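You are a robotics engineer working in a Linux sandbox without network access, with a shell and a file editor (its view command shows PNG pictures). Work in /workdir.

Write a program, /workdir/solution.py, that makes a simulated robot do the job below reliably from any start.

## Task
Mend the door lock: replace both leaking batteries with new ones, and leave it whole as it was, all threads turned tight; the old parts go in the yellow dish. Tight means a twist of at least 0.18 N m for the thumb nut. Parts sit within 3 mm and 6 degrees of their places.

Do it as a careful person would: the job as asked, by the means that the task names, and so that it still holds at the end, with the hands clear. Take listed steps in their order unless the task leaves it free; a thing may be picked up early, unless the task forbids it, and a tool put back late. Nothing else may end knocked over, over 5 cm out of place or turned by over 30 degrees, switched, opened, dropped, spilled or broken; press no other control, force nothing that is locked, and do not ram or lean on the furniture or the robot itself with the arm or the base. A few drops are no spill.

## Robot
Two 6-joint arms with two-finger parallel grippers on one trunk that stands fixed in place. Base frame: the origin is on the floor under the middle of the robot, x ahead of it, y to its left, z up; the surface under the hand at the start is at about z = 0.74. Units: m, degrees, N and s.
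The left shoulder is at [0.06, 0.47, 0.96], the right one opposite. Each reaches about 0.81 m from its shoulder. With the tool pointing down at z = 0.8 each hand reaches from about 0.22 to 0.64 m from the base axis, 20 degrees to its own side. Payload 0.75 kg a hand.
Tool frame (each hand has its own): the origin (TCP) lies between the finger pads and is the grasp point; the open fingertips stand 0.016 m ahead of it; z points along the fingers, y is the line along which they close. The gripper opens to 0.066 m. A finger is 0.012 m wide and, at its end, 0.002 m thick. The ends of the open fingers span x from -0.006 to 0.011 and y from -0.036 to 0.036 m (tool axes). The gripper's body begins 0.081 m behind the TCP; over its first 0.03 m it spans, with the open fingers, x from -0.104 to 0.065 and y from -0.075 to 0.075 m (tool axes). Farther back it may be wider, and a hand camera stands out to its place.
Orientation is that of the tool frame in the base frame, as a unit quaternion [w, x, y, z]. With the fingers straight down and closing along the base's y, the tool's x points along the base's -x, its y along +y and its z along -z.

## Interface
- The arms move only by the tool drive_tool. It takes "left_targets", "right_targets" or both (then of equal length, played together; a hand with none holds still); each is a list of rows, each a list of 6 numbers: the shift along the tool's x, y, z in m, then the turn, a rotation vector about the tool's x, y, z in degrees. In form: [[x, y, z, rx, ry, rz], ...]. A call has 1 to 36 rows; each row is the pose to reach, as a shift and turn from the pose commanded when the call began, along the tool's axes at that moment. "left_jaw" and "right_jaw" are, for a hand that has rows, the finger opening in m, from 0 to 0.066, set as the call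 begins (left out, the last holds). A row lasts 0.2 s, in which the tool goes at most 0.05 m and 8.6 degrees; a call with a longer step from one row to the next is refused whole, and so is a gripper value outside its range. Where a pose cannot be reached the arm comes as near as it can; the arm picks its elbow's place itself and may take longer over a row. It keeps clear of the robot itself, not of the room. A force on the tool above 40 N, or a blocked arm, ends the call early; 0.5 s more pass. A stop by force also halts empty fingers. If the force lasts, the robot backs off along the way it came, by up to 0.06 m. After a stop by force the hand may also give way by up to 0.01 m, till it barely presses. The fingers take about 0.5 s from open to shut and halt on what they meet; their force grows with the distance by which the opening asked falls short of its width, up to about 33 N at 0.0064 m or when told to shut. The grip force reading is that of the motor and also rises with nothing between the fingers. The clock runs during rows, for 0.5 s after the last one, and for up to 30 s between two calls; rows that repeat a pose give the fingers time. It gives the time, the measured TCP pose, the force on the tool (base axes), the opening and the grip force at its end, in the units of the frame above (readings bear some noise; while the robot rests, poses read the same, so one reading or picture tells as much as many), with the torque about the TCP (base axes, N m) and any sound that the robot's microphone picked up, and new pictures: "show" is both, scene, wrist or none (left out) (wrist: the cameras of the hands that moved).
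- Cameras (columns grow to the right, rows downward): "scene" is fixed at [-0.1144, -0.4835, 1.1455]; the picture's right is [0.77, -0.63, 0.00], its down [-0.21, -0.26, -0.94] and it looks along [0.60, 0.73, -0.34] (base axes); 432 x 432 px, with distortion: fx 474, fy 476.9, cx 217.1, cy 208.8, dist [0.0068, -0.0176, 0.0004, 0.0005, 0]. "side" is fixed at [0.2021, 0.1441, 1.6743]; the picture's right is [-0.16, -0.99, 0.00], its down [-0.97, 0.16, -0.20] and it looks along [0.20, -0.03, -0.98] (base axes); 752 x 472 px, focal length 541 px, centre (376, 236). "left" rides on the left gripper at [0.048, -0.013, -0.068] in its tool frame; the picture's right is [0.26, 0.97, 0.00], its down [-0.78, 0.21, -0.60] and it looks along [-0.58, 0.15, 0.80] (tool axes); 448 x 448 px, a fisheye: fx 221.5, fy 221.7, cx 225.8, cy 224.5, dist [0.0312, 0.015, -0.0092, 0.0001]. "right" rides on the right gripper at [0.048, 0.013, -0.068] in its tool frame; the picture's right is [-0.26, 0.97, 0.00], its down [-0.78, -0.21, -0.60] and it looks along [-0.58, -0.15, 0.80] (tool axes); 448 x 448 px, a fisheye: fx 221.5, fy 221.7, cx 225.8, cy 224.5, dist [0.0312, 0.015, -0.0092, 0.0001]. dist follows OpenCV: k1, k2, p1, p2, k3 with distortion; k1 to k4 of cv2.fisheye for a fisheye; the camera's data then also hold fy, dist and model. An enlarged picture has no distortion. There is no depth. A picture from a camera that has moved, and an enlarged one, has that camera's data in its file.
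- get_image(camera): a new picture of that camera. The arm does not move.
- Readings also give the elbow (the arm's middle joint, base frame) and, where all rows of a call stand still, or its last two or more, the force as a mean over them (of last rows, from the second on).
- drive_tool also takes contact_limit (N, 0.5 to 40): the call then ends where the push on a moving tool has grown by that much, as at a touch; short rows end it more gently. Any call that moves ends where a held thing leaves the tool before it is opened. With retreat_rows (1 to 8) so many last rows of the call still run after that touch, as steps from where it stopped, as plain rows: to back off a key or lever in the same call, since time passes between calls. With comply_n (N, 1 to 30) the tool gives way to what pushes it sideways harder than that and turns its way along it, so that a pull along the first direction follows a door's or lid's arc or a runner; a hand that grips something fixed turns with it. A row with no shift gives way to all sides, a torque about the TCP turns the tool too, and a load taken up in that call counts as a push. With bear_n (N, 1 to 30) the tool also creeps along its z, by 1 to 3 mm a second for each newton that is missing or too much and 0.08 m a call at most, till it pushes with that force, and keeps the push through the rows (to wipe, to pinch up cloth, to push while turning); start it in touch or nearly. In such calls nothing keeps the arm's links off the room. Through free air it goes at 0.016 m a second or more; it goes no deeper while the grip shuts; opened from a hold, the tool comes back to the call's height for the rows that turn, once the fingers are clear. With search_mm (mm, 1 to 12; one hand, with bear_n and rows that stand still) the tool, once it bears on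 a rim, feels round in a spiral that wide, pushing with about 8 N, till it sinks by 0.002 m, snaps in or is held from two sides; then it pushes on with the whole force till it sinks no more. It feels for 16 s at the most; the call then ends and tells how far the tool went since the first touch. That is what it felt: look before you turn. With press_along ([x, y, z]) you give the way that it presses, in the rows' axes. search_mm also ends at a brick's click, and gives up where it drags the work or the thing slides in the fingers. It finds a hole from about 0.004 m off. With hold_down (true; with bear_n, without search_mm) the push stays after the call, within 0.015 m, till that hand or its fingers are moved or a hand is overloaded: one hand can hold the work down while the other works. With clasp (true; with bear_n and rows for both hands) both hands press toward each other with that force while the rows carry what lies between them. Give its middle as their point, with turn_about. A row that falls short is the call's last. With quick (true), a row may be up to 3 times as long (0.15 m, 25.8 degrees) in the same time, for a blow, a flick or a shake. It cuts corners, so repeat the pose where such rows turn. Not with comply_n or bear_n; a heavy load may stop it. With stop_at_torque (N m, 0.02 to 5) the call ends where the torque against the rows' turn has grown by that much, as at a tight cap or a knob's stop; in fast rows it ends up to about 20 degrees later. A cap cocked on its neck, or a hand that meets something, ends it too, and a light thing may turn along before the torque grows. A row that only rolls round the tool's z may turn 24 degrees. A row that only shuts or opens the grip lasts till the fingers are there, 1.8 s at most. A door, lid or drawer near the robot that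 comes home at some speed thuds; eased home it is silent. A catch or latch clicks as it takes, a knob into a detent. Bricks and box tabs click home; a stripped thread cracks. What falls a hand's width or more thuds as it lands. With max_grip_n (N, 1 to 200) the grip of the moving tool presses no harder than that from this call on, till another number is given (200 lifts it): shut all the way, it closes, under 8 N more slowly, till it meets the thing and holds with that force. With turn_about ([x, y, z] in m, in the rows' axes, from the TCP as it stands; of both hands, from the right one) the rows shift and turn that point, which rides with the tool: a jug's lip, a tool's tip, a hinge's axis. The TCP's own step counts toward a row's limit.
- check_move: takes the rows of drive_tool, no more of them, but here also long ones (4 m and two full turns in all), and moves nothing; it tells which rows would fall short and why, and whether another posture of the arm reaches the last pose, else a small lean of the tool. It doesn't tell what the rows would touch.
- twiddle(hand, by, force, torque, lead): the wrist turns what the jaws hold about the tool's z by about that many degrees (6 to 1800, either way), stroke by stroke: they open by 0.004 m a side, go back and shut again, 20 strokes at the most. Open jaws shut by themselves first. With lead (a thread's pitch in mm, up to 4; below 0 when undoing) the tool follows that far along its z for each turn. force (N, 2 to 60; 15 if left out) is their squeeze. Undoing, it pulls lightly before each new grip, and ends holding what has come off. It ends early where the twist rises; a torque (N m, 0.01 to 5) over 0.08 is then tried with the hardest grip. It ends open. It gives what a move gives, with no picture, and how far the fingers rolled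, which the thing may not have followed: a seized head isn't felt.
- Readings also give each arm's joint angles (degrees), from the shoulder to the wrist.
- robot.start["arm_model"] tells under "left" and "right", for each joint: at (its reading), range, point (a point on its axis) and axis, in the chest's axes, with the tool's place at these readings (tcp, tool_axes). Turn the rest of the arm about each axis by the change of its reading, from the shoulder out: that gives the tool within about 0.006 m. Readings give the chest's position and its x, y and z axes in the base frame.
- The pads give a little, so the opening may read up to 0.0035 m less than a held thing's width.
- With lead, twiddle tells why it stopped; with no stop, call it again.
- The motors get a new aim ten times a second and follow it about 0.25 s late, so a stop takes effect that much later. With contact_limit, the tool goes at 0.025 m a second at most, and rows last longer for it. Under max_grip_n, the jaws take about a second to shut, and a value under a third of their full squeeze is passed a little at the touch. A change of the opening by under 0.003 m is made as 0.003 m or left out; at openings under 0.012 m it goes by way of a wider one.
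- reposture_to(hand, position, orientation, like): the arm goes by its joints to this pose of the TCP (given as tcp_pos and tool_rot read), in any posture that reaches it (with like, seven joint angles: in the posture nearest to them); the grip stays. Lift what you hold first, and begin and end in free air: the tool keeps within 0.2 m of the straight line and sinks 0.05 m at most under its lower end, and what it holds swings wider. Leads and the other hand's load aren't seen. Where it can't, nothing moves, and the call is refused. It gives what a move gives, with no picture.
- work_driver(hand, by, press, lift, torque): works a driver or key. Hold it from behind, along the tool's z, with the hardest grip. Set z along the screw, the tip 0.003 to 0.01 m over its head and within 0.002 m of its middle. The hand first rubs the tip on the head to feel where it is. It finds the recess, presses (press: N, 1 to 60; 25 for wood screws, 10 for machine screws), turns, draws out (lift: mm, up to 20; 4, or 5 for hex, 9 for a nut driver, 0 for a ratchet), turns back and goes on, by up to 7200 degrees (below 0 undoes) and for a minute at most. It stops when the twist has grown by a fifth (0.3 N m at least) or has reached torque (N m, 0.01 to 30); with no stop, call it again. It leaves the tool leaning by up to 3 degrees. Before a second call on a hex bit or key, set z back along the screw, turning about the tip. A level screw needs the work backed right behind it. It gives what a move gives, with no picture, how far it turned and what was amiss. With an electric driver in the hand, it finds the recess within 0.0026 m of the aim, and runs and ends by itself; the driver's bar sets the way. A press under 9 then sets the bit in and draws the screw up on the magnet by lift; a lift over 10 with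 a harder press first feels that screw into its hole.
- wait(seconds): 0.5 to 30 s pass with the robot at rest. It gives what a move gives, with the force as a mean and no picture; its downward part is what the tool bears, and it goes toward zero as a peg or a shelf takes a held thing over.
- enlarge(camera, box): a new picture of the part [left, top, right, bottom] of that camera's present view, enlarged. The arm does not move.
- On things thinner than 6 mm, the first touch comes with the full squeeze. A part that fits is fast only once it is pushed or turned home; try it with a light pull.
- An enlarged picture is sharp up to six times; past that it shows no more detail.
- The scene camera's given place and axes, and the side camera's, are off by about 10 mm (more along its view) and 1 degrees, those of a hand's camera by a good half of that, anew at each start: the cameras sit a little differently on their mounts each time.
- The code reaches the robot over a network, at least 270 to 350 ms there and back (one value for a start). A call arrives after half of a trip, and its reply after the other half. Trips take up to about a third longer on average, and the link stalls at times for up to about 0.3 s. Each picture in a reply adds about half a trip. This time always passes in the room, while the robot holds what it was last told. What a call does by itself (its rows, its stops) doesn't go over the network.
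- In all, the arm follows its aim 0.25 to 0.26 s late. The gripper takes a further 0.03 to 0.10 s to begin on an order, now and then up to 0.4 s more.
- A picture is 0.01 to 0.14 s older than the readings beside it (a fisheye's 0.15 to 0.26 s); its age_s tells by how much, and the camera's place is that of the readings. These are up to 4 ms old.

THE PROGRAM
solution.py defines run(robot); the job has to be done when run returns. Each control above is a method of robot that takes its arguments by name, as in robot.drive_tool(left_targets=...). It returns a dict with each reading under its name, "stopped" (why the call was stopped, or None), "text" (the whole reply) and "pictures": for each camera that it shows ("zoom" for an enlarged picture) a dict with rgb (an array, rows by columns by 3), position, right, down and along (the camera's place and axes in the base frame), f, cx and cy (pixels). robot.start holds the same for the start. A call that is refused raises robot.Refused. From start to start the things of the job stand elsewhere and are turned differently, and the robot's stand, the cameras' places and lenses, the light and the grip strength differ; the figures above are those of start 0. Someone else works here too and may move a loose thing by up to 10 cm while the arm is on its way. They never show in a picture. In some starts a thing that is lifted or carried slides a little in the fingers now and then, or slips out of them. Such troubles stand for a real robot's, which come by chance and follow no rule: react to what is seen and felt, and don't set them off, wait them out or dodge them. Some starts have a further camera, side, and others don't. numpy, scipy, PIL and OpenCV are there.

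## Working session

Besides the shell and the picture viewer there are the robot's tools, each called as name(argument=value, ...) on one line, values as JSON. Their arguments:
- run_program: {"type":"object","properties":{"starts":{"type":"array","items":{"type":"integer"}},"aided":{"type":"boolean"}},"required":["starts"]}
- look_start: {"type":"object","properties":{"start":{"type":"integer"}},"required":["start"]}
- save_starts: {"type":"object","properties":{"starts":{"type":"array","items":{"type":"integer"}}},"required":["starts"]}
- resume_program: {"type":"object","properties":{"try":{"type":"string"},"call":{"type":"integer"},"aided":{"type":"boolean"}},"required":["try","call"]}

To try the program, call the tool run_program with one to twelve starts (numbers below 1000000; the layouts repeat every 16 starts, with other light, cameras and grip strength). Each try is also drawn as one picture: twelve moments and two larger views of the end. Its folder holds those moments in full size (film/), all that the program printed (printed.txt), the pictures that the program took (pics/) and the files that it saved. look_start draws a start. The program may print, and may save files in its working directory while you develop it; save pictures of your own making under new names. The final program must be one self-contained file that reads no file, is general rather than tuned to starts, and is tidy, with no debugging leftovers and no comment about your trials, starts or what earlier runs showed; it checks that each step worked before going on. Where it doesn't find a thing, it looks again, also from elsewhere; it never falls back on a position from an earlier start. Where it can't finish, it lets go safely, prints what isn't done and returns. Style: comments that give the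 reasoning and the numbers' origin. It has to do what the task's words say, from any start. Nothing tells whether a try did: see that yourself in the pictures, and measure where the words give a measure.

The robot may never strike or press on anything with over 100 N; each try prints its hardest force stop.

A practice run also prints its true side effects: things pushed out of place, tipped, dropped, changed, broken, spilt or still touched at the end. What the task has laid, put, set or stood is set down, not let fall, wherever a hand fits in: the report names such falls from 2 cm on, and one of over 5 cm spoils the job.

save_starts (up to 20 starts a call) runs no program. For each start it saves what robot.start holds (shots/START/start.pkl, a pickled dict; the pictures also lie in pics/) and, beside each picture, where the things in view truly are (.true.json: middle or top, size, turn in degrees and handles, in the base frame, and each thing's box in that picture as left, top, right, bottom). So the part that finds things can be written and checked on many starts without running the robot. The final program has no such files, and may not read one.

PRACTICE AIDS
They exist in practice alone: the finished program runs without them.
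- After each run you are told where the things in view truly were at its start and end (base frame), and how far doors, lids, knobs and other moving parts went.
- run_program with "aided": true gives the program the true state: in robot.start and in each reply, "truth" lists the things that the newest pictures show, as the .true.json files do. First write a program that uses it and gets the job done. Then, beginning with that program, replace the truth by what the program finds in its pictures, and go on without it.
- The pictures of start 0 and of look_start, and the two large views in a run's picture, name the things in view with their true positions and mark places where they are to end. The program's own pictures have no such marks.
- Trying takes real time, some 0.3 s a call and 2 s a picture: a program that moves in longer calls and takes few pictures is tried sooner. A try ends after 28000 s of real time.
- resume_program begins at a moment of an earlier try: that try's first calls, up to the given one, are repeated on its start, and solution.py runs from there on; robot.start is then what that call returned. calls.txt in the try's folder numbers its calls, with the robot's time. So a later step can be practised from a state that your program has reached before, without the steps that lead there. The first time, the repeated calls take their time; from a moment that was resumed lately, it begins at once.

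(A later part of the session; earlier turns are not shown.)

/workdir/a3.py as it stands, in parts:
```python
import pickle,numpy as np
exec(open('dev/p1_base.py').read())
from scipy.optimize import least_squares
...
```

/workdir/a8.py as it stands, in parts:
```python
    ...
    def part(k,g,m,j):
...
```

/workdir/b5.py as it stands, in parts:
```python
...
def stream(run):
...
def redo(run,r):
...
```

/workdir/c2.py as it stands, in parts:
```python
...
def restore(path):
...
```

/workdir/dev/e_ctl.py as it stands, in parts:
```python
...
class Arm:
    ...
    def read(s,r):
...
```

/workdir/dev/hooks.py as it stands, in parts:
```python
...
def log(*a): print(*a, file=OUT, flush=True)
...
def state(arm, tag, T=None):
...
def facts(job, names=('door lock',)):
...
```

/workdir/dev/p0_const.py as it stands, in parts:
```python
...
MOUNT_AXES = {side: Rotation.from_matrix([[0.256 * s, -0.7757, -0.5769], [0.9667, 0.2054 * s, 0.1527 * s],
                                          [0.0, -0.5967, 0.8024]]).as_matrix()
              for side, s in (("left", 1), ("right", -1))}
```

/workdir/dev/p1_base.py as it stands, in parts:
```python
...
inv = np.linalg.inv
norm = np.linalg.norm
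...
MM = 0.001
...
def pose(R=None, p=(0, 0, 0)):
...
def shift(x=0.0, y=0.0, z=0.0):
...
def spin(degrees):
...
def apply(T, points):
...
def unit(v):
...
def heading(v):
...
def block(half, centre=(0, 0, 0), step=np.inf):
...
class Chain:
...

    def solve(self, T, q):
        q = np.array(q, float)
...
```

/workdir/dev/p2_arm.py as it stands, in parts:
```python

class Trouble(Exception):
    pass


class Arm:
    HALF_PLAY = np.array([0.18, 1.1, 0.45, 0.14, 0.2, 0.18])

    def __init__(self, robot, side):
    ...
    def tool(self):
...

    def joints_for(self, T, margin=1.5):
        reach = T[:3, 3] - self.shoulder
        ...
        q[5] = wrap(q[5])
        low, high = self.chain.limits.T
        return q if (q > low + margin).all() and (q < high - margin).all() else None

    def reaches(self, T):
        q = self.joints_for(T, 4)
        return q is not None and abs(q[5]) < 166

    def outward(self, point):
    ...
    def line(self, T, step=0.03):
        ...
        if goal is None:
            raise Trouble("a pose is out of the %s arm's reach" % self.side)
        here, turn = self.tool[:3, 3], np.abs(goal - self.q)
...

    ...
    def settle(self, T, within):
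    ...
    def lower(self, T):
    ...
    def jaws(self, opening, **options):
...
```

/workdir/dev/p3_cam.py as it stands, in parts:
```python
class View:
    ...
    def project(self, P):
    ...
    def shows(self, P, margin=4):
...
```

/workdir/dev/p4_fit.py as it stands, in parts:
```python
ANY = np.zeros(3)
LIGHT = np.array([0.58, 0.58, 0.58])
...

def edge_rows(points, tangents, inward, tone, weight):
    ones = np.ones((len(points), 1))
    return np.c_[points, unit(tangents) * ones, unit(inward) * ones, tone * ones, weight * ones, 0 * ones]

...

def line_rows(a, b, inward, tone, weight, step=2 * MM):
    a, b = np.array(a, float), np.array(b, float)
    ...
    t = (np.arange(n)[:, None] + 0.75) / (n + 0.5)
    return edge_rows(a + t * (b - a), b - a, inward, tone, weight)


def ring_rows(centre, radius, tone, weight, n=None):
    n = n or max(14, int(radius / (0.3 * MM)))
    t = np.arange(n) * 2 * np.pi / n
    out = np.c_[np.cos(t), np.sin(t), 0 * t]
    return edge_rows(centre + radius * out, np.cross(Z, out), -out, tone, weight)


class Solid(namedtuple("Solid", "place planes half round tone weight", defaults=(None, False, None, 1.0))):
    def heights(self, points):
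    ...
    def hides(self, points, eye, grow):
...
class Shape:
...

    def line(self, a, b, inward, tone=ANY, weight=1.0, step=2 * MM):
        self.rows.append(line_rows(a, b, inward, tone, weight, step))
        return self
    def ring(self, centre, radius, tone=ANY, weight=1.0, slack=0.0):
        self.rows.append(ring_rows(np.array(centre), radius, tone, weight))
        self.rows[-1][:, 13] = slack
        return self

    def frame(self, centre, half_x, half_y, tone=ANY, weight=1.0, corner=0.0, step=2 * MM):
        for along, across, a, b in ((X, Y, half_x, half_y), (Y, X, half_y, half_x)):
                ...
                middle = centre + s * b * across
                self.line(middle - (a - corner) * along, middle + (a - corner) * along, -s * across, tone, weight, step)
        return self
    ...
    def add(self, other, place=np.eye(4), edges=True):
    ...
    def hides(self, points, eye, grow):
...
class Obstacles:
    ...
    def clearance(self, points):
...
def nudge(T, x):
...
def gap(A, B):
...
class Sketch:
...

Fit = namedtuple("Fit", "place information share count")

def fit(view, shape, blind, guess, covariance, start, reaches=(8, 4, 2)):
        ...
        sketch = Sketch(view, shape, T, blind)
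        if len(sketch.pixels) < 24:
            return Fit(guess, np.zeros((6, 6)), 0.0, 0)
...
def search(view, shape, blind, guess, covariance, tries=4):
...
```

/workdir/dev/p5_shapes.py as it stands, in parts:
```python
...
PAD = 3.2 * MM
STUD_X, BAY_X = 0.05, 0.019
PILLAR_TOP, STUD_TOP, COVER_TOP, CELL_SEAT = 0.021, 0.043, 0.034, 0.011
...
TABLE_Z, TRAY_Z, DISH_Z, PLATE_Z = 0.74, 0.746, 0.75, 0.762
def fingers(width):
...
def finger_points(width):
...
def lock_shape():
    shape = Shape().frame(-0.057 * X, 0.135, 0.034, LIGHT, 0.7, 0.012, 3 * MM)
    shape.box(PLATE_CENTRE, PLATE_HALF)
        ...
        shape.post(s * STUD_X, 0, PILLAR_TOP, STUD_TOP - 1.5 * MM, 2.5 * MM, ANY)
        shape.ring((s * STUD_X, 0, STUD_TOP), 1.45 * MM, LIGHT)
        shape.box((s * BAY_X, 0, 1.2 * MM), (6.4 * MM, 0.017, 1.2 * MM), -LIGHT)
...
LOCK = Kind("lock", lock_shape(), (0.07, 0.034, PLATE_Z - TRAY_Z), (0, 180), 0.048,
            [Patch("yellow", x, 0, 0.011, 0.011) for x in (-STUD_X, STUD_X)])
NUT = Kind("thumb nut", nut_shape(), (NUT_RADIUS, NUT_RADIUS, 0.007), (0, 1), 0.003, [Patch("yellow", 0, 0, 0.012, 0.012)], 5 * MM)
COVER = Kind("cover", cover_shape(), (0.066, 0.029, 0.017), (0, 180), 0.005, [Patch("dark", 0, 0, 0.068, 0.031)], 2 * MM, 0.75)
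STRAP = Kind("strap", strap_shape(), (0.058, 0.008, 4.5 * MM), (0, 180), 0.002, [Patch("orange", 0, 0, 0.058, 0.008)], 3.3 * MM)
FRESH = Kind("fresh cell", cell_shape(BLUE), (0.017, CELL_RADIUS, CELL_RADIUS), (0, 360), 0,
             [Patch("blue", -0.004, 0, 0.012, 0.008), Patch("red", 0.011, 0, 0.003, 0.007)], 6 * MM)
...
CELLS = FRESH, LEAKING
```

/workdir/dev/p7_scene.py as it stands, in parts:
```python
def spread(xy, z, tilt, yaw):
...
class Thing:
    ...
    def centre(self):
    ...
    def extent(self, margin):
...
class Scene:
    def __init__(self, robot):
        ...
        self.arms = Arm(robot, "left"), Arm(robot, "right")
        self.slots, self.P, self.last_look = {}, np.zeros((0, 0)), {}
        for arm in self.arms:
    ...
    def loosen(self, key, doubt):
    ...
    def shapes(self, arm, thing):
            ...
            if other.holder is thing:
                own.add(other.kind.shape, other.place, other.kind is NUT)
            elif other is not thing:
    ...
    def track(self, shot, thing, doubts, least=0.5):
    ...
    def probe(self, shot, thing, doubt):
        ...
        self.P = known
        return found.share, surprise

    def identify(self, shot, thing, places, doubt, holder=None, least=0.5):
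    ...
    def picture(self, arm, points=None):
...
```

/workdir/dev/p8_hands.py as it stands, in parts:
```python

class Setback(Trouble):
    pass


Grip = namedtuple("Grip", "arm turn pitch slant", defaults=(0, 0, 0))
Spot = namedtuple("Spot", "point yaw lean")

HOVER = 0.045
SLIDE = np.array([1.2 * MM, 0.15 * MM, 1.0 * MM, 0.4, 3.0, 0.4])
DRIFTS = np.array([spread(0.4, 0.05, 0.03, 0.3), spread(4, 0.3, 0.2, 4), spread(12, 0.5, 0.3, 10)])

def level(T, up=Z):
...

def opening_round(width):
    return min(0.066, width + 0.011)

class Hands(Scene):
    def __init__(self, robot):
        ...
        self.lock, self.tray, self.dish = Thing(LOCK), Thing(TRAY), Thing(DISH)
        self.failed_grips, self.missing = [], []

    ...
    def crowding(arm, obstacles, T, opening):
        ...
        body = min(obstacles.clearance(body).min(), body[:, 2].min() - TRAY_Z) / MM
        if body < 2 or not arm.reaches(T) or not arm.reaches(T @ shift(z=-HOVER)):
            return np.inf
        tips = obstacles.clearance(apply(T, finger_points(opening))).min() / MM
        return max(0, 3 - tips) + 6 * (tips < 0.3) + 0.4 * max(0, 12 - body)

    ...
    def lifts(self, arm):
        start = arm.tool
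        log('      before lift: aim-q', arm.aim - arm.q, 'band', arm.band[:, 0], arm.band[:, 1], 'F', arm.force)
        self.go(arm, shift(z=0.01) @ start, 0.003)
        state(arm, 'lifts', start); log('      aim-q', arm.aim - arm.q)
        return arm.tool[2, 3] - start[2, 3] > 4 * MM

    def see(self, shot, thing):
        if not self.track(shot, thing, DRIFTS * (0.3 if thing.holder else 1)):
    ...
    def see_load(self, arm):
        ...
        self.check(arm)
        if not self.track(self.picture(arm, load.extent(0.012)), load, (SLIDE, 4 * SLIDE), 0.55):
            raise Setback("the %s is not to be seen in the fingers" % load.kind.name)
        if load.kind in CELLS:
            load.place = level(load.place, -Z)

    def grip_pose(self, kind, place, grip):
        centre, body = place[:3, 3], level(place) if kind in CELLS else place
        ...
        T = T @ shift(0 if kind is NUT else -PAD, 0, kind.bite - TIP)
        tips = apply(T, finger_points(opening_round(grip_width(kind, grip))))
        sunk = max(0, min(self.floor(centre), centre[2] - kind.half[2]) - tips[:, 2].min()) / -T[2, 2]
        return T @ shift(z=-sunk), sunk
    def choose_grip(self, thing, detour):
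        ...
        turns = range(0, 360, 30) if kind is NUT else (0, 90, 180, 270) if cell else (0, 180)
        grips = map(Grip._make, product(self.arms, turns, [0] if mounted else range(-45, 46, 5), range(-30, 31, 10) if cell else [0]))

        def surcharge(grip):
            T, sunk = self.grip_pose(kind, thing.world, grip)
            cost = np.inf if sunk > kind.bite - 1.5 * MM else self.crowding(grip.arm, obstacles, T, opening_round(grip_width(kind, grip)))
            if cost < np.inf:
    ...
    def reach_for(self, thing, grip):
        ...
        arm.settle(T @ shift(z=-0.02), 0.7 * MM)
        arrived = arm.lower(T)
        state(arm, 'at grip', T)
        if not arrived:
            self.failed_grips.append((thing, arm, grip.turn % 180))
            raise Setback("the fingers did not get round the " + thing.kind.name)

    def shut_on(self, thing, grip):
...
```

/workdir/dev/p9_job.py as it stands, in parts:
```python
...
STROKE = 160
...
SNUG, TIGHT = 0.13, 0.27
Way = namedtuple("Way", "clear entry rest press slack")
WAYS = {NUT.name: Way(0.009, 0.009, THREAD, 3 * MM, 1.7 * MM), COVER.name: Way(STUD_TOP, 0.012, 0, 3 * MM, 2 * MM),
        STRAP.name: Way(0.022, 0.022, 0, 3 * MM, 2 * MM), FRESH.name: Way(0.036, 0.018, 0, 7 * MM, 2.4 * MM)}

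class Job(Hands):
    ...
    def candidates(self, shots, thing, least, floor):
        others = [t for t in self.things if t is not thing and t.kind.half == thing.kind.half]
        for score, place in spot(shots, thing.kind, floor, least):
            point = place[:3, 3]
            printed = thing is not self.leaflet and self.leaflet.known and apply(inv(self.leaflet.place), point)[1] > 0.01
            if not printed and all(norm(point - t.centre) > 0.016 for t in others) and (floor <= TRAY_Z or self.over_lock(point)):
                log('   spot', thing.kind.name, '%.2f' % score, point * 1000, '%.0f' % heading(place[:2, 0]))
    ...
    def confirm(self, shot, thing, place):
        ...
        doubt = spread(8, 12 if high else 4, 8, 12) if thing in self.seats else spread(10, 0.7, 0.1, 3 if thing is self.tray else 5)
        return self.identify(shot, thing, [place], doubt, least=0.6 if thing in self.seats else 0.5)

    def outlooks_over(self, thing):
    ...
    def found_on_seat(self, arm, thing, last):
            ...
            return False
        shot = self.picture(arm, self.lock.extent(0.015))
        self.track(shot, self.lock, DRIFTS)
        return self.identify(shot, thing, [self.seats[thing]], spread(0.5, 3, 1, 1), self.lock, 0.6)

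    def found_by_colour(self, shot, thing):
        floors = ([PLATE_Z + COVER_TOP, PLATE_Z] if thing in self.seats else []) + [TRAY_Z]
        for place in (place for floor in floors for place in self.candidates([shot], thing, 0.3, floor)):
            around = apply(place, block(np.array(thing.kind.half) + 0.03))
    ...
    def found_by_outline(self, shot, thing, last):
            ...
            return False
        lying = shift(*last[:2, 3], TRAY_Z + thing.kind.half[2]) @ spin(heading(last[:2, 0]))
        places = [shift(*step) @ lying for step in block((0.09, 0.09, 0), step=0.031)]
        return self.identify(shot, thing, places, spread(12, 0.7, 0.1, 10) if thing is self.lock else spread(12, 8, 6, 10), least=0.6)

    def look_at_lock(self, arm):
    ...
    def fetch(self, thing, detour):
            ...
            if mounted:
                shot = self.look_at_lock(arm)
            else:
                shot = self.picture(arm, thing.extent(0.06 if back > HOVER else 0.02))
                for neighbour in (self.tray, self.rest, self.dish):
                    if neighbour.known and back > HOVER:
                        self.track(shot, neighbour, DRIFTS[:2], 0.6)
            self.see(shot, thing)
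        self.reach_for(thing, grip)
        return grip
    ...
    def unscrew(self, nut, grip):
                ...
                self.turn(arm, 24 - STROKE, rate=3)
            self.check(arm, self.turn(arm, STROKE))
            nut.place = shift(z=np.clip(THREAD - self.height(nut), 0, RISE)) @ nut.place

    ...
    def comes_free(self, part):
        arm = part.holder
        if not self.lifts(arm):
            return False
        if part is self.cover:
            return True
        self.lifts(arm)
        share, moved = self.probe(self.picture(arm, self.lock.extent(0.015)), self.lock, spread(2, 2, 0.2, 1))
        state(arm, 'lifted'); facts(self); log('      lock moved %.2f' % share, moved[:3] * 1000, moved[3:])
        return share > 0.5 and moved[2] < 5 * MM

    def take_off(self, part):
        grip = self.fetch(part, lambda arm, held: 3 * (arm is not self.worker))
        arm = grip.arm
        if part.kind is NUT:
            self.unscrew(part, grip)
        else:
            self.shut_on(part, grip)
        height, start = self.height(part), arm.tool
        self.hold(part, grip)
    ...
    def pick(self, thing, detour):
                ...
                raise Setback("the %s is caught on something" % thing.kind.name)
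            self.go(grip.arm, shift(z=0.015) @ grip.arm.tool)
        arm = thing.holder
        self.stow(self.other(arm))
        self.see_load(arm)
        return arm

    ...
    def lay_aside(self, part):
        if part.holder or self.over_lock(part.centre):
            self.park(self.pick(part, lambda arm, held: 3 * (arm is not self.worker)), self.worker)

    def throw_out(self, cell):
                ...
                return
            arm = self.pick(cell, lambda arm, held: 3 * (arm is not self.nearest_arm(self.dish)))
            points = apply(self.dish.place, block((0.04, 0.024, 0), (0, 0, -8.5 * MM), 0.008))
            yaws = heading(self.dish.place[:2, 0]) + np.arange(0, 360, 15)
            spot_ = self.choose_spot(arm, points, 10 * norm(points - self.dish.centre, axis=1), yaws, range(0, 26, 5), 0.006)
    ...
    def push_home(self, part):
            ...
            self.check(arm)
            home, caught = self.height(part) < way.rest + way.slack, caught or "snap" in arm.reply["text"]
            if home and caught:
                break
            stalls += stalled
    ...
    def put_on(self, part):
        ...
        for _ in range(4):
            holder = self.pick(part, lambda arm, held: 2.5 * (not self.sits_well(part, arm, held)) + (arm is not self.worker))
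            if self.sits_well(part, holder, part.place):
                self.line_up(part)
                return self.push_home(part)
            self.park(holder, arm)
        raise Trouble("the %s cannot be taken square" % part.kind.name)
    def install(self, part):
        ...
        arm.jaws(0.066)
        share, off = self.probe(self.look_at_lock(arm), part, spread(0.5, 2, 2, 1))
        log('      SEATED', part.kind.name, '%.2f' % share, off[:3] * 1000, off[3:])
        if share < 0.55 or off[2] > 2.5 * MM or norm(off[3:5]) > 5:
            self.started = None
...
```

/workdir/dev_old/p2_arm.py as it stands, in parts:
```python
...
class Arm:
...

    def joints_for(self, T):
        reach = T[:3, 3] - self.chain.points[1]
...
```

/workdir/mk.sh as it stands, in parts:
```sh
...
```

View /workdir/m.png

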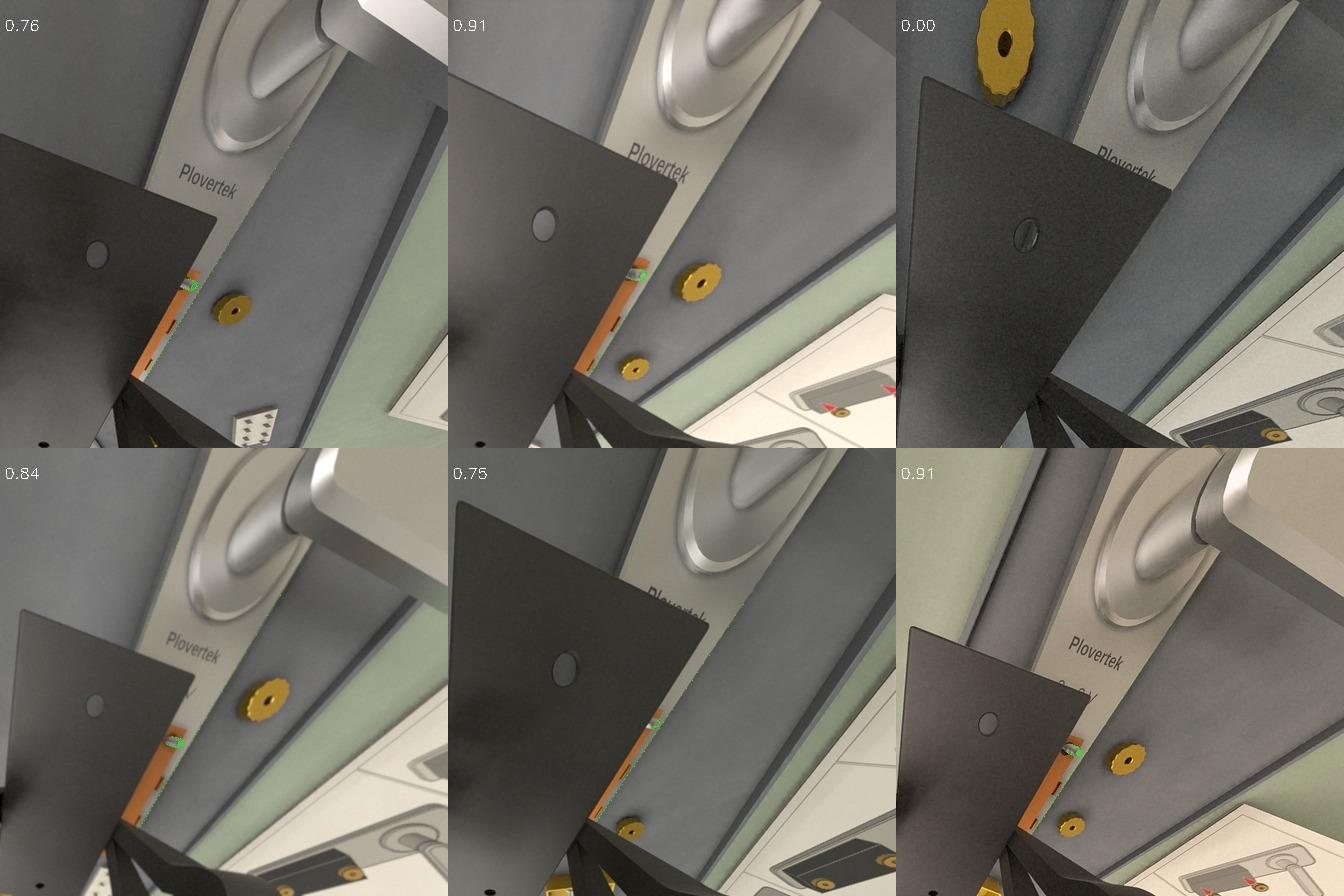

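```bash
cd /workdir; python3 - <<'E'
from b5 import *
lens=View(load(0)['pictures']['left'])
noplate=lock_shape(); noplate.rows=[r for r in noplate.rows if not (len(r) and abs(r[0,12]-0.7)<1e-6)]
own=Shape().add(noplate).add(STRAP.shape,shift(z=PILLAR_TOP+.0045),False)
for s in (1,-1): own.add(FRESH.shape,shift(s*BAY_X,0,CELL_SEAT)@spin(90),False)
held=pose(np.diag([1.,-1,-1]),(PAD,0,0.014))
mounts=[(47.5,-12.8,-67.8),(38.4,-21.4,-70),(52.6,-7.9,-66.6),(44.8,-15.7,-63.4),(50.6,-12,-82),(47,-2,-60),(40,-6,-75)]
for dy in (-.05,-.06,-.07,-.08,-.09):
  row=[]
  for dx in (-.02,0,.02,.04):
    ns=[]
    for m in mounts:
        mount=pose(MOUNT_AXES['left'],np.array(m)*MM)
        blind=Shape().add(fingers(.057),inv(mount),False).add(COVER.shape,inv(mount)@held,False)
        T=inv(mount)@shift(dx,dy,0)@held@shift(z=-0.017-STUD_TOP-0.015)
        tips=apply(T,[[STUD_X,0,STUD_TOP],[-STUD_X,0,STUD_TOP]])
        ns.append('%d/%d'%(len(Sketch(lens,own,T,blind).pixels),(lens.shows(tips)&~blind.hides(tips,np.zeros(3),2*MM)).sum()))
    print(dx,dy,' '.join(ns))
E
```

```text
-0.02 -0.05 54/1 79/1 45/0 60/1 61/1 0/0 74/2
0 -0.05 64/1 94/1 48/0 69/1 65/1 0/0 47/1
0.02 -0.05 67/1 94/0 51/0 75/1 79/1 0/0 44/1
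0.04 -0.05 68/1 91/0 53/0 76/1 79/0 0/0 36/0
-0.02 -0.06 56/1 99/1 37/1 67/1 73/1 34/1 37/1
0 -0.06 62/1 127/1 40/1 79/1 90/1 31/1 37/1
0.02 -0.06 71/1 138/0 41/1 89/1 107/1 32/1 24/0
0.04 -0.06 70/1 148/0 41/1 90/1 110/1 30/1 15/0
-0.02 -0.07 100/1 92/1 75/1 104/1 98/1 33/1 69/1
0 -0.07 113/1 118/1 77/1 116/1 115/1 33/1 81/1
0.02 -0.07 143/1 123/0 94/1 145/1 140/1 9/0 77/0
0.04 -0.07 133/1 139/1 82/1 131/1 141/1 33/1 77/0
-0.02 -0.08 112/1 88/1 114/1 114/1 108/1 67/1 93/1
0 -0.08 122/1 115/1 126/1 122/1 118/1 66/1 118/1
0.02 -0.08 152/1 116/0 161/1 138/0 143/1 46/0 114/0
0.04 -0.08 132/1 130/1 135/1 127/1 140/1 65/1 130/0
-0.02 -0.09 117/1 99/1 119/1 118/1 116/1 115/1 96/1
0 -0.09 129/1 115/1 134/1 128/1 125/1 121/1 119/1
0.02 -0.09 144/0 115/0 162/0 142/0 153/1 120/0 114/0
0.04 -0.09 134/1 128/1 139/1 129/1 139/1 125/1 132/1
```

```bash
cd /workdir; python3 - <<'E'
def sub(p,a,b,n=1):
    s=open('dev/'+p).read(); assert s.count(a)>=1,(p,a); open('dev/'+p,'w').write(s.replace(a,b) if n==0 else s.replace(a,b,n))
# slack on lines
sub('p4_fit.py','''def edge_rows(points, tangents, inward, tone, weight):
    ones = np.ones((len(points), 1))
    return np.c_[points, unit(tangents) * ones, unit(inward) * ones, tone * ones, weight * ones, 0 * ones]''','''def edge_rows(points, tangents, inward, tone, weight, slack):
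    ones = np.ones((len(points), 1))
    return np.c_[points, unit(tangents) * ones, unit(inward) * ones, tone * ones, weight * ones, slack * ones]''')
sub('p4_fit.py','def line_rows(a, b, inward, tone, weight, step=2 * MM):','def line_rows(a, b, inward, tone, weight, step=2 * MM, slack=0.0):')
sub('p4_fit.py','b - a, inward, tone, weight)','b - a, inward, tone, weight, slack)')
sub('p4_fit.py','''def ring_rows(centre, radius, tone, weight, n=None):
    n = n or max(14,''','''def ring_rows(centre, radius, tone, weight, slack=0.0):
    n = max(14,''')
sub('p4_fit.py','-out, tone, weight)\n\n\nclass Solid','-out, tone, weight, slack)\n\n\nclass Solid')
sub('p4_fit.py','''    def line(self, a, b, inward, tone=ANY, weight=1.0, step=2 * MM):
        self.rows.append(line_rows(a, b, inward, tone, weight, step))''','''    def line(self, a, b, inward, tone=ANY, weight=1.0, **options):
        self.rows.append(line_rows(a, b, inward, tone, weight, **options))''')
sub('p4_fit.py','''        self.rows.append(ring_rows(np.array(centre), radius, tone, weight))
        self.rows[-1][:, 13] = slack
''','''        self.rows.append(ring_rows(np.array(centre), radius, tone, weight, slack))
''')
sub('p4_fit.py','corner=0.0, step=2 * MM):','corner=0.0, **options):')
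sub('p4_fit.py','-s * across, tone, weight, step)','-s * across, tone, weight, **options)')
sub('p4_fit.py','len(sketch.pixels) < 24','len(sketch.pixels) < FEWEST',0)
sub('p4_fit.py','Fit = namedtuple(','FEWEST = 16\nFit = namedtuple(')
sub('p5_shapes.py','Shape().frame(-0.057 * X, 0.135, 0.034, LIGHT, 0.7, 0.012, 3 * MM)','Shape().frame(-0.057 * X - 1.1 * MM * Z, 0.136, 0.035, LIGHT, 0.7, 0.013, step=3 * MM, slack=1 * MM)')
E
cat > c3.py <<'E'
from b5 import *
rng=np.random.default_rng(1); ims=[]
for run in sorted(glob.glob('runs/027_*'))+sorted(glob.glob('runs/023_*'))[1:4]:
    R=list(stream(run)); lock=None; cnt=0
    for r in R:
        if r['kind']=='thumb nut' and r['held'] and cnt<2:
            lockw=[w for n,w in r['others'] if n=='lock'][0]
            nutw=r['camera']@r['guess']; rel=apply(inv(lockw),nutw[:3,3])
            if not(0.075<rel[2]<0.095 and abs(abs(rel[0])-.05)<.01 and abs(rel[1])<.01): continue
            cnt+=1
            view=View(pk('%s/raw_%04d.pkl'%(run,r['n'])))
            own=Shape().add(LOCK.shape).add(COVER.shape,shift(z=.017),False)
            others=Shape().add(fingers(r['width']),inv(r['mount']),False).add(NUT.shape,r['found'],False)
            for n,w in r['others']:
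                if n=='thumb nut': others.add(NUT.shape,inv(r['camera'])@w,False)
            g=inv(r['camera'])@lockw; stud=[np.sign(rel[0])*STUD_X,0,STUD_TOP]
            S=np.diag(np.array([1.5*MM,1.5*MM,.7*MM,.3,.3,.5])**2); res=[]
            for k in range(6):
                f=search(view,own,others,nudge(g,rng.normal(size=6)*np.sqrt(np.diag(S))*(k>0)*[1,1,0,0,0,1]),S)
                res.append(apply(inv(g)@f.place,stud)-stud)
                if k==0: f0=f
            res=np.array(res)*1e3
            print(run[-11:],r['n'],'share %.2f n %d'%(f0.share,f0.count),res.mean(0),res.std(0))
            im=overlay(view,own,f0.place,2,others); u=((view.project(apply(f0.place,stud))+.5)*2).astype(int).clip(75,800)
            ims.append(im[u[1]-75:u[1]+75,u[0]-75:u[0]+75])
montage(ims,8,'m.png')
E
python3 c3.py
```

```text
027_start10 74 share 0.85 n 57 [0.31 0.52 0.27] [0.04 0.07 0.16]
027_start10 132 share 0.74 n 29 [ 0.2   0.78 -0.01] [0.02 0.06 0.09]
027_start11 94 share 0.98 n 26 [-0.4  -1.46 -0.13] [0.62 0.12 0.04]
027_start11 154 share 0.81 n 39 [ 0.46 -2.06 -0.36] [1.05 0.39 0.22]
027_start13 75 share 0.85 n 66 [0.47 0.65 0.34] [0.06 0.05 0.12]
027_start13 132 share 0.85 n 53 [-0.03  0.78  0.74] [0.03 0.04 0.09]
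027_start14 99 share 0.79 n 47 [-0.06  0.22 -0.07] [0.1  0.12 0.03]
027_start14 99 share 0.79 n 47 [-0.04  0.24 -0.05] [0.07 0.08 0.02]
027_start15 81 share 0.82 n 54 [0.04 0.39 0.48] [0.07 0.03 0.14]
027_start15 173 share 0.60 n 54 [0.84 1.2  0.37] [0.28 0.62 0.3 ]
027_start20 79 share 0.90 n 44 [ 0.3  -1.93 -0.08] [0.06 0.19 0.08]
027_start20 138 share 0.88 n 20 [ 0.7  -1.13  0.19] [0.01 0.08 0.13]
027_start24 77 share 0.81 n 54 [ 0.27 -2.77 -0.02] [0.08 0.04 0.14]
027_start24 142 share 0.86 n 59 [-0.06 -2.79  0.07] [0.03 0.02 0.07]
/027_start9 76 share 0.86 n 59 [0.28 0.12 0.58] [0.05 0.06 0.14]
/027_start9 143 share 0.89 n 41 [0.29 0.41 0.5 ] [0.04 0.07 0.14]
/023_start2 87 share 0.81 n 47 [ 0.   -2.17 -0.18] [0.83 0.37 0.32]
/023_start2 147 share 0.85 n 48 [-0.03 -2.01  0.1 ] [0.1  0.06 0.07]
/023_start3 79 share 0.85 n 56 [ 0.04 -2.29  0.12] [0.18 0.15 0.11]
/023_start3 139 share 0.80 n 43 [-1.46  0.36  0.17] [2.71 0.34 0.15]
/023_start4 77 share 0.88 n 44 [-0.32 -1.96 -0.03] [0.03 0.08 0.07]
/023_start4 142 share 0.00 n 0 [-0.87 -0.22  0.  ] [1.55 1.95 0.01]
```

View /workdir/m.png

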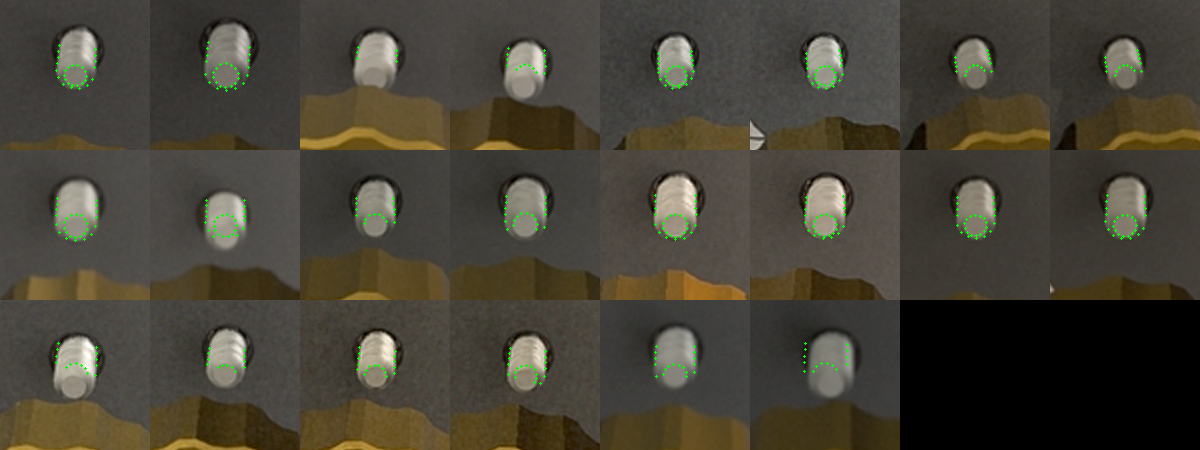

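```bash
cd /workdir; cat > ed.py <<'E'
def sub(p,a,b,n=1):
    s=open('/workdir/dev/'+p).read(); assert s.count(a)>=1,(p,a); assert n==0 or s.count(a)==1,(p,a,'many'); open('/workdir/dev/'+p,'w').write(s.replace(a,b))
E
python3 - <<'E'
from ed import sub
sub('p5_shapes.py','1.45 * MM, LIGHT)','1.45 * MM)')
# arm
sub('p2_arm.py','''class Trouble(Exception):
    pass
''','''class Trouble(Exception):
    pass


class Setback(Trouble):
    pass
''')
sub('p8_hands.py','''class Setback(Trouble):
    pass


''','')
sub('p2_arm.py','''    def joints_for(self, T, margin=1.5):''','''    def joints_for(self, T):''')
sub('p2_arm.py','''        low, high = self.chain.limits.T
        return q if (q > low + margin).all() and (q < high - margin).all() else None

    def reaches(self, T):
        q = self.joints_for(T, 4)
        return q is not None and abs(q[5]) < 166
''','''        return q if self.chain.margin(q) > 0.7 else None

    def leeway(self, T):
        q = self.joints_for(T)
        return -np.inf if q is None else min(self.chain.margin(q), 170 - abs(q[5]))

    def reaches(self, T):
        return self.leeway(T) > 4
''')
sub('p1_base.py','''    def solve(self, T, q):''','''    def margin(self, q):
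        return min((q - self.limits[:, 0]).min(), (self.limits[:, 1] - q).min())

    def solve(self, T, q):''')
sub('p2_arm.py','raise Trouble("a pose is out','raise Setback("a pose is out')
# scene
sub('p7_scene.py','''        self.slots, self.P, self.last_look = {}, np.zeros((0, 0)), {}''','''        self.slots, self.P, self.last_look, self.missing = {}, np.zeros((0, 0)), {}, []''')
sub('p7_scene.py','other.kind is NUT)','other.kind is NUT and other not in self.missing)')
sub('p7_scene.py','''        return found.share, surprise''','''        return found, surprise''')
# hands
sub('p8_hands.py','self.failed_grips, self.missing = [], []','self.failed_grips = []')
sub('p8_hands.py','''def opening_round(width):
    return min(0.066, width + 0.011)''','''def opening_round(width, gap=WIDE):
    return min(0.066, width + gap)''')
sub('p8_hands.py','HOVER = 0.045\n','HOVER = 0.045\nWIDE, NARROW = 0.011, 0.003\n')
sub('p8_hands.py','''        if body < 2 or not arm.reaches(T) or not arm.reaches(T @ shift(z=-HOVER)):
            return np.inf
        tips = obstacles.clearance(apply(T, finger_points(opening))).min() / MM
        return max(0, 3 - tips) + 6 * (tips < 0.3) + 0.4 * max(0, 12 - body)''','''        leeway = arm.leeway(T) if body > 2 else 0
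        if leeway < 2 or not arm.reaches(T @ shift(z=-HOVER)):
            return np.inf
        tips = obstacles.clearance(apply(T, finger_points(opening))).min() / MM
        return max(0, 3 - tips) + 6 * (tips < 0.3) + 0.4 * max(0, 12 - body) + max(0, 6 - leeway)''')
sub('p8_hands.py','''        start = arm.tool
        log('      before lift: aim-q', arm.aim - arm.q, 'band', arm.band[:, 0], arm.band[:, 1], 'F', arm.force)
        self.go(arm, shift(z=0.01) @ start, 0.003)
        state(arm, 'lifts', start); log('      aim-q', arm.aim - arm.q)
        return arm.tool[2, 3] - start[2, 3] > 4 * MM''','''        start = arm.tool
        for _ in range(3):
            self.go(arm, shift(z=0.014) @ start, 0.003)
            state(arm, 'lifts', start)
            if arm.tool[2, 3] - start[2, 3] > 7 * MM:
                return True
        return False''')
sub('p8_hands.py','''        if not self.track(self.picture(arm, load.extent(0.012)), load, (SLIDE, 4 * SLIDE), 0.55):
            raise Setback("the %s is not to be seen in the fingers" % load.kind.name)
        if load.kind in CELLS:
            load.place = level(load.place, -Z)
''','''        seen = self.track(self.picture(arm, load.extent(0.012)), load, (SLIDE, 4 * SLIDE), 0.55)
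        if load.kind in CELLS:
            load.place = level(load.place, -Z)
        if not seen: log('LOAD NOT SEEN')
        return seen
''')
sub('p8_hands.py','def grip_pose(self, kind, place, grip):','def grip_pose(self, kind, place, grip, gap=WIDE):')
sub('p8_hands.py','''finger_points(opening_round(grip_width(kind, grip))))
        sunk = max(0, min(self.floor(centre), centre[2] - kind.half[2]) - tips[:, 2].min()) / -T[2, 2]''','''finger_points(opening_round(grip_width(kind, grip), gap)))
        sunk = max(0, min(self.floor(centre), centre[2] - kind.half[2]) - 0.7 * MM - tips[:, 2].min()) / -T[2, 2]''')
sub('p8_hands.py','range(-30, 31, 10) if cell','range(-40, 41, 5) if cell')
sub('p8_hands.py','''            T, sunk = self.grip_pose(kind, thing.world, grip)
            cost = np.inf if sunk > kind.bite - 1.5 * MM else''','''            T, sunk = self.grip_pose(kind, thing.world, grip)[0], self.grip_pose(kind, thing.world, grip, NARROW)[1]
            cost = np.inf if sunk > kind.bite - 1.2 * MM else''')
sub('p8_hands.py','''        arrived = arm.lower(T)
        state(arm, 'at grip', T)
        if not arrived:
            self.failed_grips.append((thing, arm, grip.turn % 180))
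            raise Setback("the fingers did not get round the " + thing.kind.name)
''','''        if not arm.lower(T):
            self.fail_grip(thing, grip, "the fingers did not get round the ")
        state(arm, 'at grip', T)
        deeper = self.grip_pose(thing.kind, thing.world, grip, NARROW)[0]
        if T[2, 3] - deeper[2, 3] > 1 * MM:
            arm.jaws(opening_round(grip_width(thing.kind, grip), NARROW))
            arm.lower(deeper)
            state(arm, 'deeper', deeper)
        elif thing.holder is self.lock and thing.kind in CELLS:
            arm.settle(T, 0.6 * MM)
            state(arm, 'settled', T)

    def fail_grip(self, thing, grip, words):
        self.failed_grips.append((thing, grip.arm, grip.turn % 180))
        raise Setback(words + thing.kind.name)
''')
sub('p8_hands.py','''            self.failed_grips.append((thing, arm, grip.turn % 180))
            raise Setback("the fingers did not close on the " + thing.kind.name)''','''            self.fail_grip(thing, grip, "the fingers did not close on the ")''')
# job
sub('p9_job.py','''Way = namedtuple("Way", "clear entry rest press slack")
WAYS = {NUT.name: Way(0.009, 0.009, THREAD, 3 * MM, 1.7 * MM), COVER.name: Way(STUD_TOP, 0.012, 0, 3 * MM, 2 * MM),
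        STRAP.name: Way(0.022, 0.022, 0, 3 * MM, 2 * MM), FRESH.name: Way(0.036, 0.018, 0, 7 * MM, 2.4 * MM)}''','''Way = namedtuple("Way", "clear entry rest press slack aside", defaults=(None,))
WAYS = {NUT.name: Way(0.009, 0.009, THREAD, 3 * MM, 1.7 * MM, (-0.02, 0)),
        COVER.name: Way(STUD_TOP, 0.012, 0, 3 * MM, 2 * MM, (0, -0.085)),
        STRAP.name: Way(0.022, 0.022, 0, 3 * MM, 2 * MM),
        FRESH.name: Way(0.036, 0.018, 0, 7 * MM, 2.4 * MM)}''')
sub('p9_job.py','''        return self.identify(shot, thing, [place], doubt, least=0.6 if thing in self.seats else 0.5)
''','''        if self.identify(shot, thing, [place], doubt, least=0.6 if thing in self.seats else 0.5) and self.taken(thing, thing.centre):
            thing.place = None
        return thing.known

    def taken(self, thing, point):
        return any(norm(point - t.centre) < 0.014 for t in self.things if t is not thing and t.kind.half == thing.kind.half)
''')
sub('p9_job.py','''        others = [t for t in self.things if t is not thing and t.kind.half == thing.kind.half]
''','')
sub('p9_job.py','all(norm(point - t.centre) > 0.016 for t in others) and','not self.taken(thing, point) and')
sub('p9_job.py','''        lying = shift(*last[:2, 3], TRAY_Z + thing.kind.half[2]) @ spin(heading(last[:2, 0]))
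        places = [shift(*step) @ lying for step in block((0.09, 0.09, 0), step=0.031)]
        return self.identify(shot, thing, places, spread(12, 0.7, 0.1, 10) if thing is self.lock else spread(12, 8, 6, 10), least=0.6)''','''        lying = shift(*last[:2, 3], TRAY_Z + thing.kind.half[2]) @ spin(heading(last[:2, 0]))
        around = [shift(*step) @ lying for step in block((0.09, 0.09, 0), step=0.031)]
        doubt = spread(12, 0.7, 0.1, 10) if thing is self.lock else spread(12, 8, 6, 10)
        return self.identify(shot, thing, [lying], doubt, least=0.75) or self.identify(shot, thing, around, doubt, least=0.6)''')
sub('p9_job.py','''            self.see(shot, thing)
        self.reach_for(thing, grip)''','''            if not self.track(shot, thing, DRIFTS * (0.3 if mounted else 1)):
                self.missing.append(thing)
                self.fail_grip(thing, grip, "there is no sign of the ")
        self.reach_for(thing, grip)''')
sub('p9_job.py','''        shot = self.look_at_lock(arm)
        self.loosen(nut, spread(0, 0.5, 0, 0))
        self.see(shot, nut)
''','''        shot = self.picture(arm, self.lock.extent(0.015))
        found = self.track(shot, self.lock, DRIFTS)
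        self.loosen(nut, spread(0, 0.5, 0, 0))
        if not (found and self.track(shot, nut, 0.3 * DRIFTS)):
            self.missing += [self.lock, nut]
            raise Setback("the thumb nut is not to be seen on its stud")
''')
sub('p9_job.py','''            self.check(arm, self.turn(arm, STROKE))
''','''            if not self.turn(arm, STROKE, stop_at_torque=0.2): log('UNSCREW STOPPED')
''')
sub('p9_job.py','''        self.lifts(arm)
        share, moved = self.probe(self.picture(arm, self.lock.extent(0.015)), self.lock, spread(2, 2, 0.2, 1))
        state(arm, 'lifted'); facts(self); log('      lock moved %.2f' % share, moved[:3] * 1000, moved[3:])
        return share > 0.5 and moved[2] < 5 * MM''','''        self.go(arm, shift(z=0.008) @ arm.tool, 0.003)
        lock, moved = self.probe(self.picture(arm, self.lock.extent(0.015)), self.lock, spread(2, 2, 0.2, 1))
        state(arm, 'lifted'); facts(self); log('      lock moved %.2f' % lock.share, moved[:3] * 1000, moved[3:])
        return not lock.count or lock.share > 0.45 and moved[2] < 5 * MM''')
sub('p9_job.py','''            self.go(grip.arm, shift(z=0.015) @ grip.arm.tool)
        arm = thing.holder
        self.stow(self.other(arm))
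        self.see_load(arm)
        return arm''','''            self.go(grip.arm, shift(z=0.012) @ grip.arm.tool)
        self.stow(self.other(thing.holder))
        return self.see_load(thing.holder)''')
sub('p9_job.py','''            self.park(self.pick(part, lambda arm, held: 3 * (arm is not self.worker)), self.worker)''','''            self.pick(part, lambda arm, held: 3 * (arm is not self.worker))
            self.park(part.holder, self.worker)''')
sub('p9_job.py','''            arm = self.pick(cell, lambda arm, held: 3 * (arm is not self.nearest_arm(self.dish)))
''','''            self.pick(cell, lambda arm, held: 3 * (arm is not self.nearest_arm(self.dish)))
            arm = cell.holder
''')
sub('p9_job.py','''            holder = self.pick(part, lambda arm, held: 2.5 * (not self.sits_well(part, arm, held)) + (arm is not self.worker))
            if self.sits_well(part, holder, part.place):
                self.line_up(part)
                return self.push_home(part)
            self.park(holder, arm)''','''            seen = self.pick(part, lambda arm, held: 2.5 * (not self.sits_well(part, arm, held)) + (arm is not self.worker))
            if seen and self.sits_well(part, part.holder, part.place):
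                self.line_up(part)
                return self.push_home(part)
            self.park(part.holder, arm)''')
sub('p9_job.py','''        if part is self.cover:
            side = self.lock.place[:3, 1] * -np.sign(self.lock.place[:3, 1] @ arm.outward(self.lock.centre))
            self.travel(arm, shift(*0.065 * side) @ self.seat_pose(part, way.clear + 0.015))
            self.look_at_lock(arm)
        self.travel(arm, self.seat_pose(part, way.clear + 0.012))
        for height, within in ((way.clear + 0.012, 2 * MM), (way.entry + 4 * MM, 0.8 * MM)):
            arm.settle(self.seat_pose(part, height), within)
            self.see_load(arm)
            if part is not self.cover:
                self.look_at_lock(arm)
            state(arm, 'over', self.seat_pose(part, height))
            if not self.sits_well(part, arm, part.place):
                raise Setback("the %s has slid in the fingers" % part.kind.name)
        arm.settle(self.seat_pose(part, height), 0.5 * MM)
        state(arm, 'lined up', self.seat_pose(part, height))''','''        aside = shift(*way.aside * np.sign(arm.mount[:2, 3])) if way.aside else np.eye(4)
        self.travel(arm, self.seat_pose(part, way.clear + 0.013) @ aside)
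        self.look_at_lock(arm)
        arm.settle(self.seat_pose(part, way.clear + 0.006), 1.5 * MM)
        state(arm, 'over', self.seat_pose(part, way.clear + 0.006))
        arm.settle(self.seat_pose(part, way.entry + 4 * MM), 0.8 * MM)
        if not (self.see_load(arm) and self.sits_well(part, arm, part.place)):
            raise Setback("the %s has slid in the fingers" % part.kind.name)
        if not way.aside:
            self.look_at_lock(arm)
        state(arm, 'over', self.seat_pose(part, way.entry + 4 * MM))
        arm.settle(self.seat_pose(part, way.entry + 4 * MM), 0.5 * MM)
        state(arm, 'lined up', self.seat_pose(part, way.entry + 4 * MM))''')
sub('p9_job.py','''            home, caught = self.height(part) < way.rest + way.slack, caught or "snap" in arm.reply["text"]
            if home and caught:
                break''','''            astray = norm((inv(self.lock.place @ self.seats[part]) @ part.world)[:2, 3]) > 3.5 * MM
            home = self.height(part) < way.rest + way.slack and not astray
            caught = caught or "snap" in arm.reply["text"]
            if home and caught or astray:
                break''')
sub('p9_job.py','''        share, off = self.probe(self.look_at_lock(arm), part, spread(0.5, 2, 2, 1))
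        log('      SEATED', part.kind.name, '%.2f' % share, off[:3] * 1000, off[3:])
        if share < 0.55 or''','''        found, off = self.probe(self.look_at_lock(arm), part, spread(0.5, 2, 2, 1))
        log('      SEATED', part.kind.name, '%.2f' % found.share, off[:3] * 1000, off[3:])
        if found.share < 0.55 or''')
E
sed -n '/def line_up/,/def push_home/p' dev/p9_job.py; grep -n "joints_for(" dev/p[89]*.py
```

```text
    def line_up(self, part):
        arm, way = part.holder, WAYS[part.kind.name]
        if part.kind is NUT:
            upright = arm.joints_for(shift(*(self.lock.place @ self.seats[part])[:3, 3]) @ DOWN)
            turn = inv(arm.tool_at(np.r_[upright[:5], 60])) @ self.seat_pose(part, 0)
            part.place = part.place @ spin(-heading(turn[:2, 0]))
        aside = shift(*way.aside * np.sign(arm.mount[:2, 3])) if way.aside else np.eye(4)
        self.travel(arm, self.seat_pose(part, way.clear + 0.013) @ aside)
        self.look_at_lock(arm)
        arm.settle(self.seat_pose(part, way.clear + 0.006), 1.5 * MM)
        state(arm, 'over', self.seat_pose(part, way.clear + 0.006))
        arm.settle(self.seat_pose(part, way.entry + 4 * MM), 0.8 * MM)
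        if not (self.see_load(arm) and self.sits_well(part, arm, part.place)):
            raise Setback("the %s has slid in the fingers" % part.kind.name)
        if not way.aside:
            self.look_at_lock(arm)
        state(arm, 'over', self.seat_pose(part, way.entry + 4 * MM))
        arm.settle(self.seat_pose(part, way.entry + 4 * MM), 0.5 * MM)
        state(arm, 'lined up', self.seat_pose(part, way.entry + 4 * MM))

    def push_home(self, part):
dev/p8_hands.py:150:                cost += 0.8 * sunk / MM + abs(grip.arm.joints_for(T)[5]) / 400 + detour(grip.arm, inv(T) @ thing.world)
dev/p9_job.py:303:            upright = arm.joints_for(shift(*(self.lock.place @ self.seats[part])[:3, 3]) @ DOWN)
```

```bash
cd /workdir; python3 - <<'E'
from ed import sub
sub('p9_job.py','''        self.look_at_lock(arm)
        arm.settle(self.seat_pose(part, way.clear + 0.006), 1.5 * MM)
        state(arm, 'over', self.seat_pose(part, way.clear + 0.006))
        arm.settle(self.seat_pose(part, way.entry + 4 * MM), 0.8 * MM)
        if not (self.see_load(arm) and self.sits_well(part, arm, part.place)):
            raise Setback("the %s has slid in the fingers" % part.kind.name)
        if not way.aside:''','''        self.check_seat_in_hand(part)
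        self.look_at_lock(arm)
        arm.settle(self.seat_pose(part, way.clear + 0.012), 1.5 * MM)
        state(arm, 'over', self.seat_pose(part, way.clear + 0.012))
        arm.settle(self.seat_pose(part, way.entry + 4 * MM), 0.8 * MM)
        self.check_seat_in_hand(part)
        if not way.aside:''')
sub('p9_job.py','''    def line_up(self, part):''','''    def check_seat_in_hand(self, part):
        if not (self.see_load(part.holder) and self.sits_well(part, part.holder, part.place)):
            raise Setback("the %s has slid in the fingers" % part.kind.name)

    def line_up(self, part):''')
E
./mk.sh dev/r3.py; cat > c4.py <<'E'
from c2 import *
import time
job=restore('runs/027_start9/ck_7.pkl'); job.missing=[]
cell=job.new[1]
for p,yaw in [((0.615,0.024),-101),((0.615,0.024),-80),((0.615,0.024),-130),((0.6,0.0),-90),((0.6,0.0),0),((0.6,0.0),45),((0.6,0.0),-45),((0.6,-0.06),-90),((0.62,-0.06),-90),((0.62,0.08),-90)]:
    cell.place=shift(*p,0.7485)@spin(yaw); t=time.time()
    try:
        g=job.choose_grip(cell,lambda a,h:0); T,s=job.grip_pose(FRESH,cell.place,g,NARROW); print(p,yaw,'sunk %.1f leeway %.1f'%(s*1e3,g.arm.leeway(T)),'%.1fs'%(time.time()-t))
    except Trouble as e: print(p,yaw,e,time.time()-t)
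E
python3 c4.py
cat > c5.py <<'E'
from b5 import *
for run in sorted(glob.glob('runs/027_*'))[:6]:
    out=[];k=0
    for r in stream(run):
        if r['kind']=='lock' and r['share']>0 and (k:=k+1) and (k<5 or k%7==0) and k<60:
            v,o,b,f=redo(run,r)
            out.append('#%d %.2f>%.2f(%.1f)'%(r['n'],r['share'],f.share,1000*norm(gap(r['found'],f.place)[:3])))
    print(run[-7:],' '.join(out))
E
python3 c5.py
```

```text
start10 #11 0.69>0.77(0.2) #11 0.92>0.94(1.1) #11 0.92>0.94(1.1) #13 0.88>0.96(1.7) #20 0.96>0.96(1.1) #62 0.83>0.97(0.5) #108 0.86>0.98(0.3) #165 0.74>0.74(1.7) #270 0.90>0.91(0.1) #405 0.76>0.82(0.7) #473 0.40>0.40(1.6) #477 0.17>0.20(12.5)
start11 #11 0.75>0.78(0.7) #11 0.93>0.94(1.3) #11 0.93>0.94(1.3) #13 0.83>0.97(1.1) #23 0.95>0.95(0.5) #65 0.98>0.99(0.5) #117 0.84>0.97(0.5) #163 0.79>0.82(0.2) #268 0.91>0.94(0.2) #384 0.85>0.86(0.5) #497 0.83>0.91(0.5) #553 0.90>0.93(0.4)
start13 #11 0.59>0.68(0.6) #11 0.77>0.81(1.2) #11 0.77>0.81(1.2) #13 0.84>0.96(2.2) #30 0.74>0.98(0.8) #73 0.99>0.99(1.1) #120 0.78>0.94(0.6) #187 0.82>0.82(0.1) #280 0.80>0.82(0.2) #334 0.21>0.20(0.1) #334 0.17>0.19(1.7) #334 0.15>0.14(2.8)
start14 #11 0.69>0.76(0.8) #11 0.86>0.89(0.8) #11 0.86>0.89(0.8) #13 0.89>0.96(4.0) #29 0.71>0.87(0.3) #75 0.89>0.89(0.5)
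start15 #11 0.76>0.77(1.0) #11 0.83>0.89(1.0) #11 0.83>0.89(1.0) #13 0.90>0.91(0.6) #23 0.92>0.89(0.4) #74 0.83>0.93(0.3) #119 0.77>0.98(0.8) #158 0.76>0.98(0.7) #226 0.76>0.80(0.2) #317 0.84>0.90(0.1) #405 0.85>0.88(1.0) #453 0.85>0.88(0.4)
start20 #11 0.73>0.73(0.5) #11 0.85>0.90(1.5) #11 0.85>0.90(1.5) #13 0.90>0.96(1.1) #23 0.87>0.97(0.2) #70 0.97>0.94(0.5) #120 0.79>0.93(0.3) #183 0.92>0.91(0.1) #272 0.86>0.87(0.1) #406 0.75>0.79(0.5) #477 0.92>0.93(0.8) #537 0.97>0.98(0.1)Traceback (most recent call last):
  File "/workdir/c4.py", line 8, in <module>
    g=job.choose_grip(cell,lambda a,h:0); T,s=job.grip_pose(FRESH,cell.place,g,NARROW); print(p,yaw,'sunk %.1f leeway %.1f'%(s*1e3,g.arm.leeway(T)),'%.1fs'%(time.time()-t))
  File "p8_hands", line 153, in choose_grip
  File "p1_base", line 79, in cheapest
NameError: name 'log' is not defined
```

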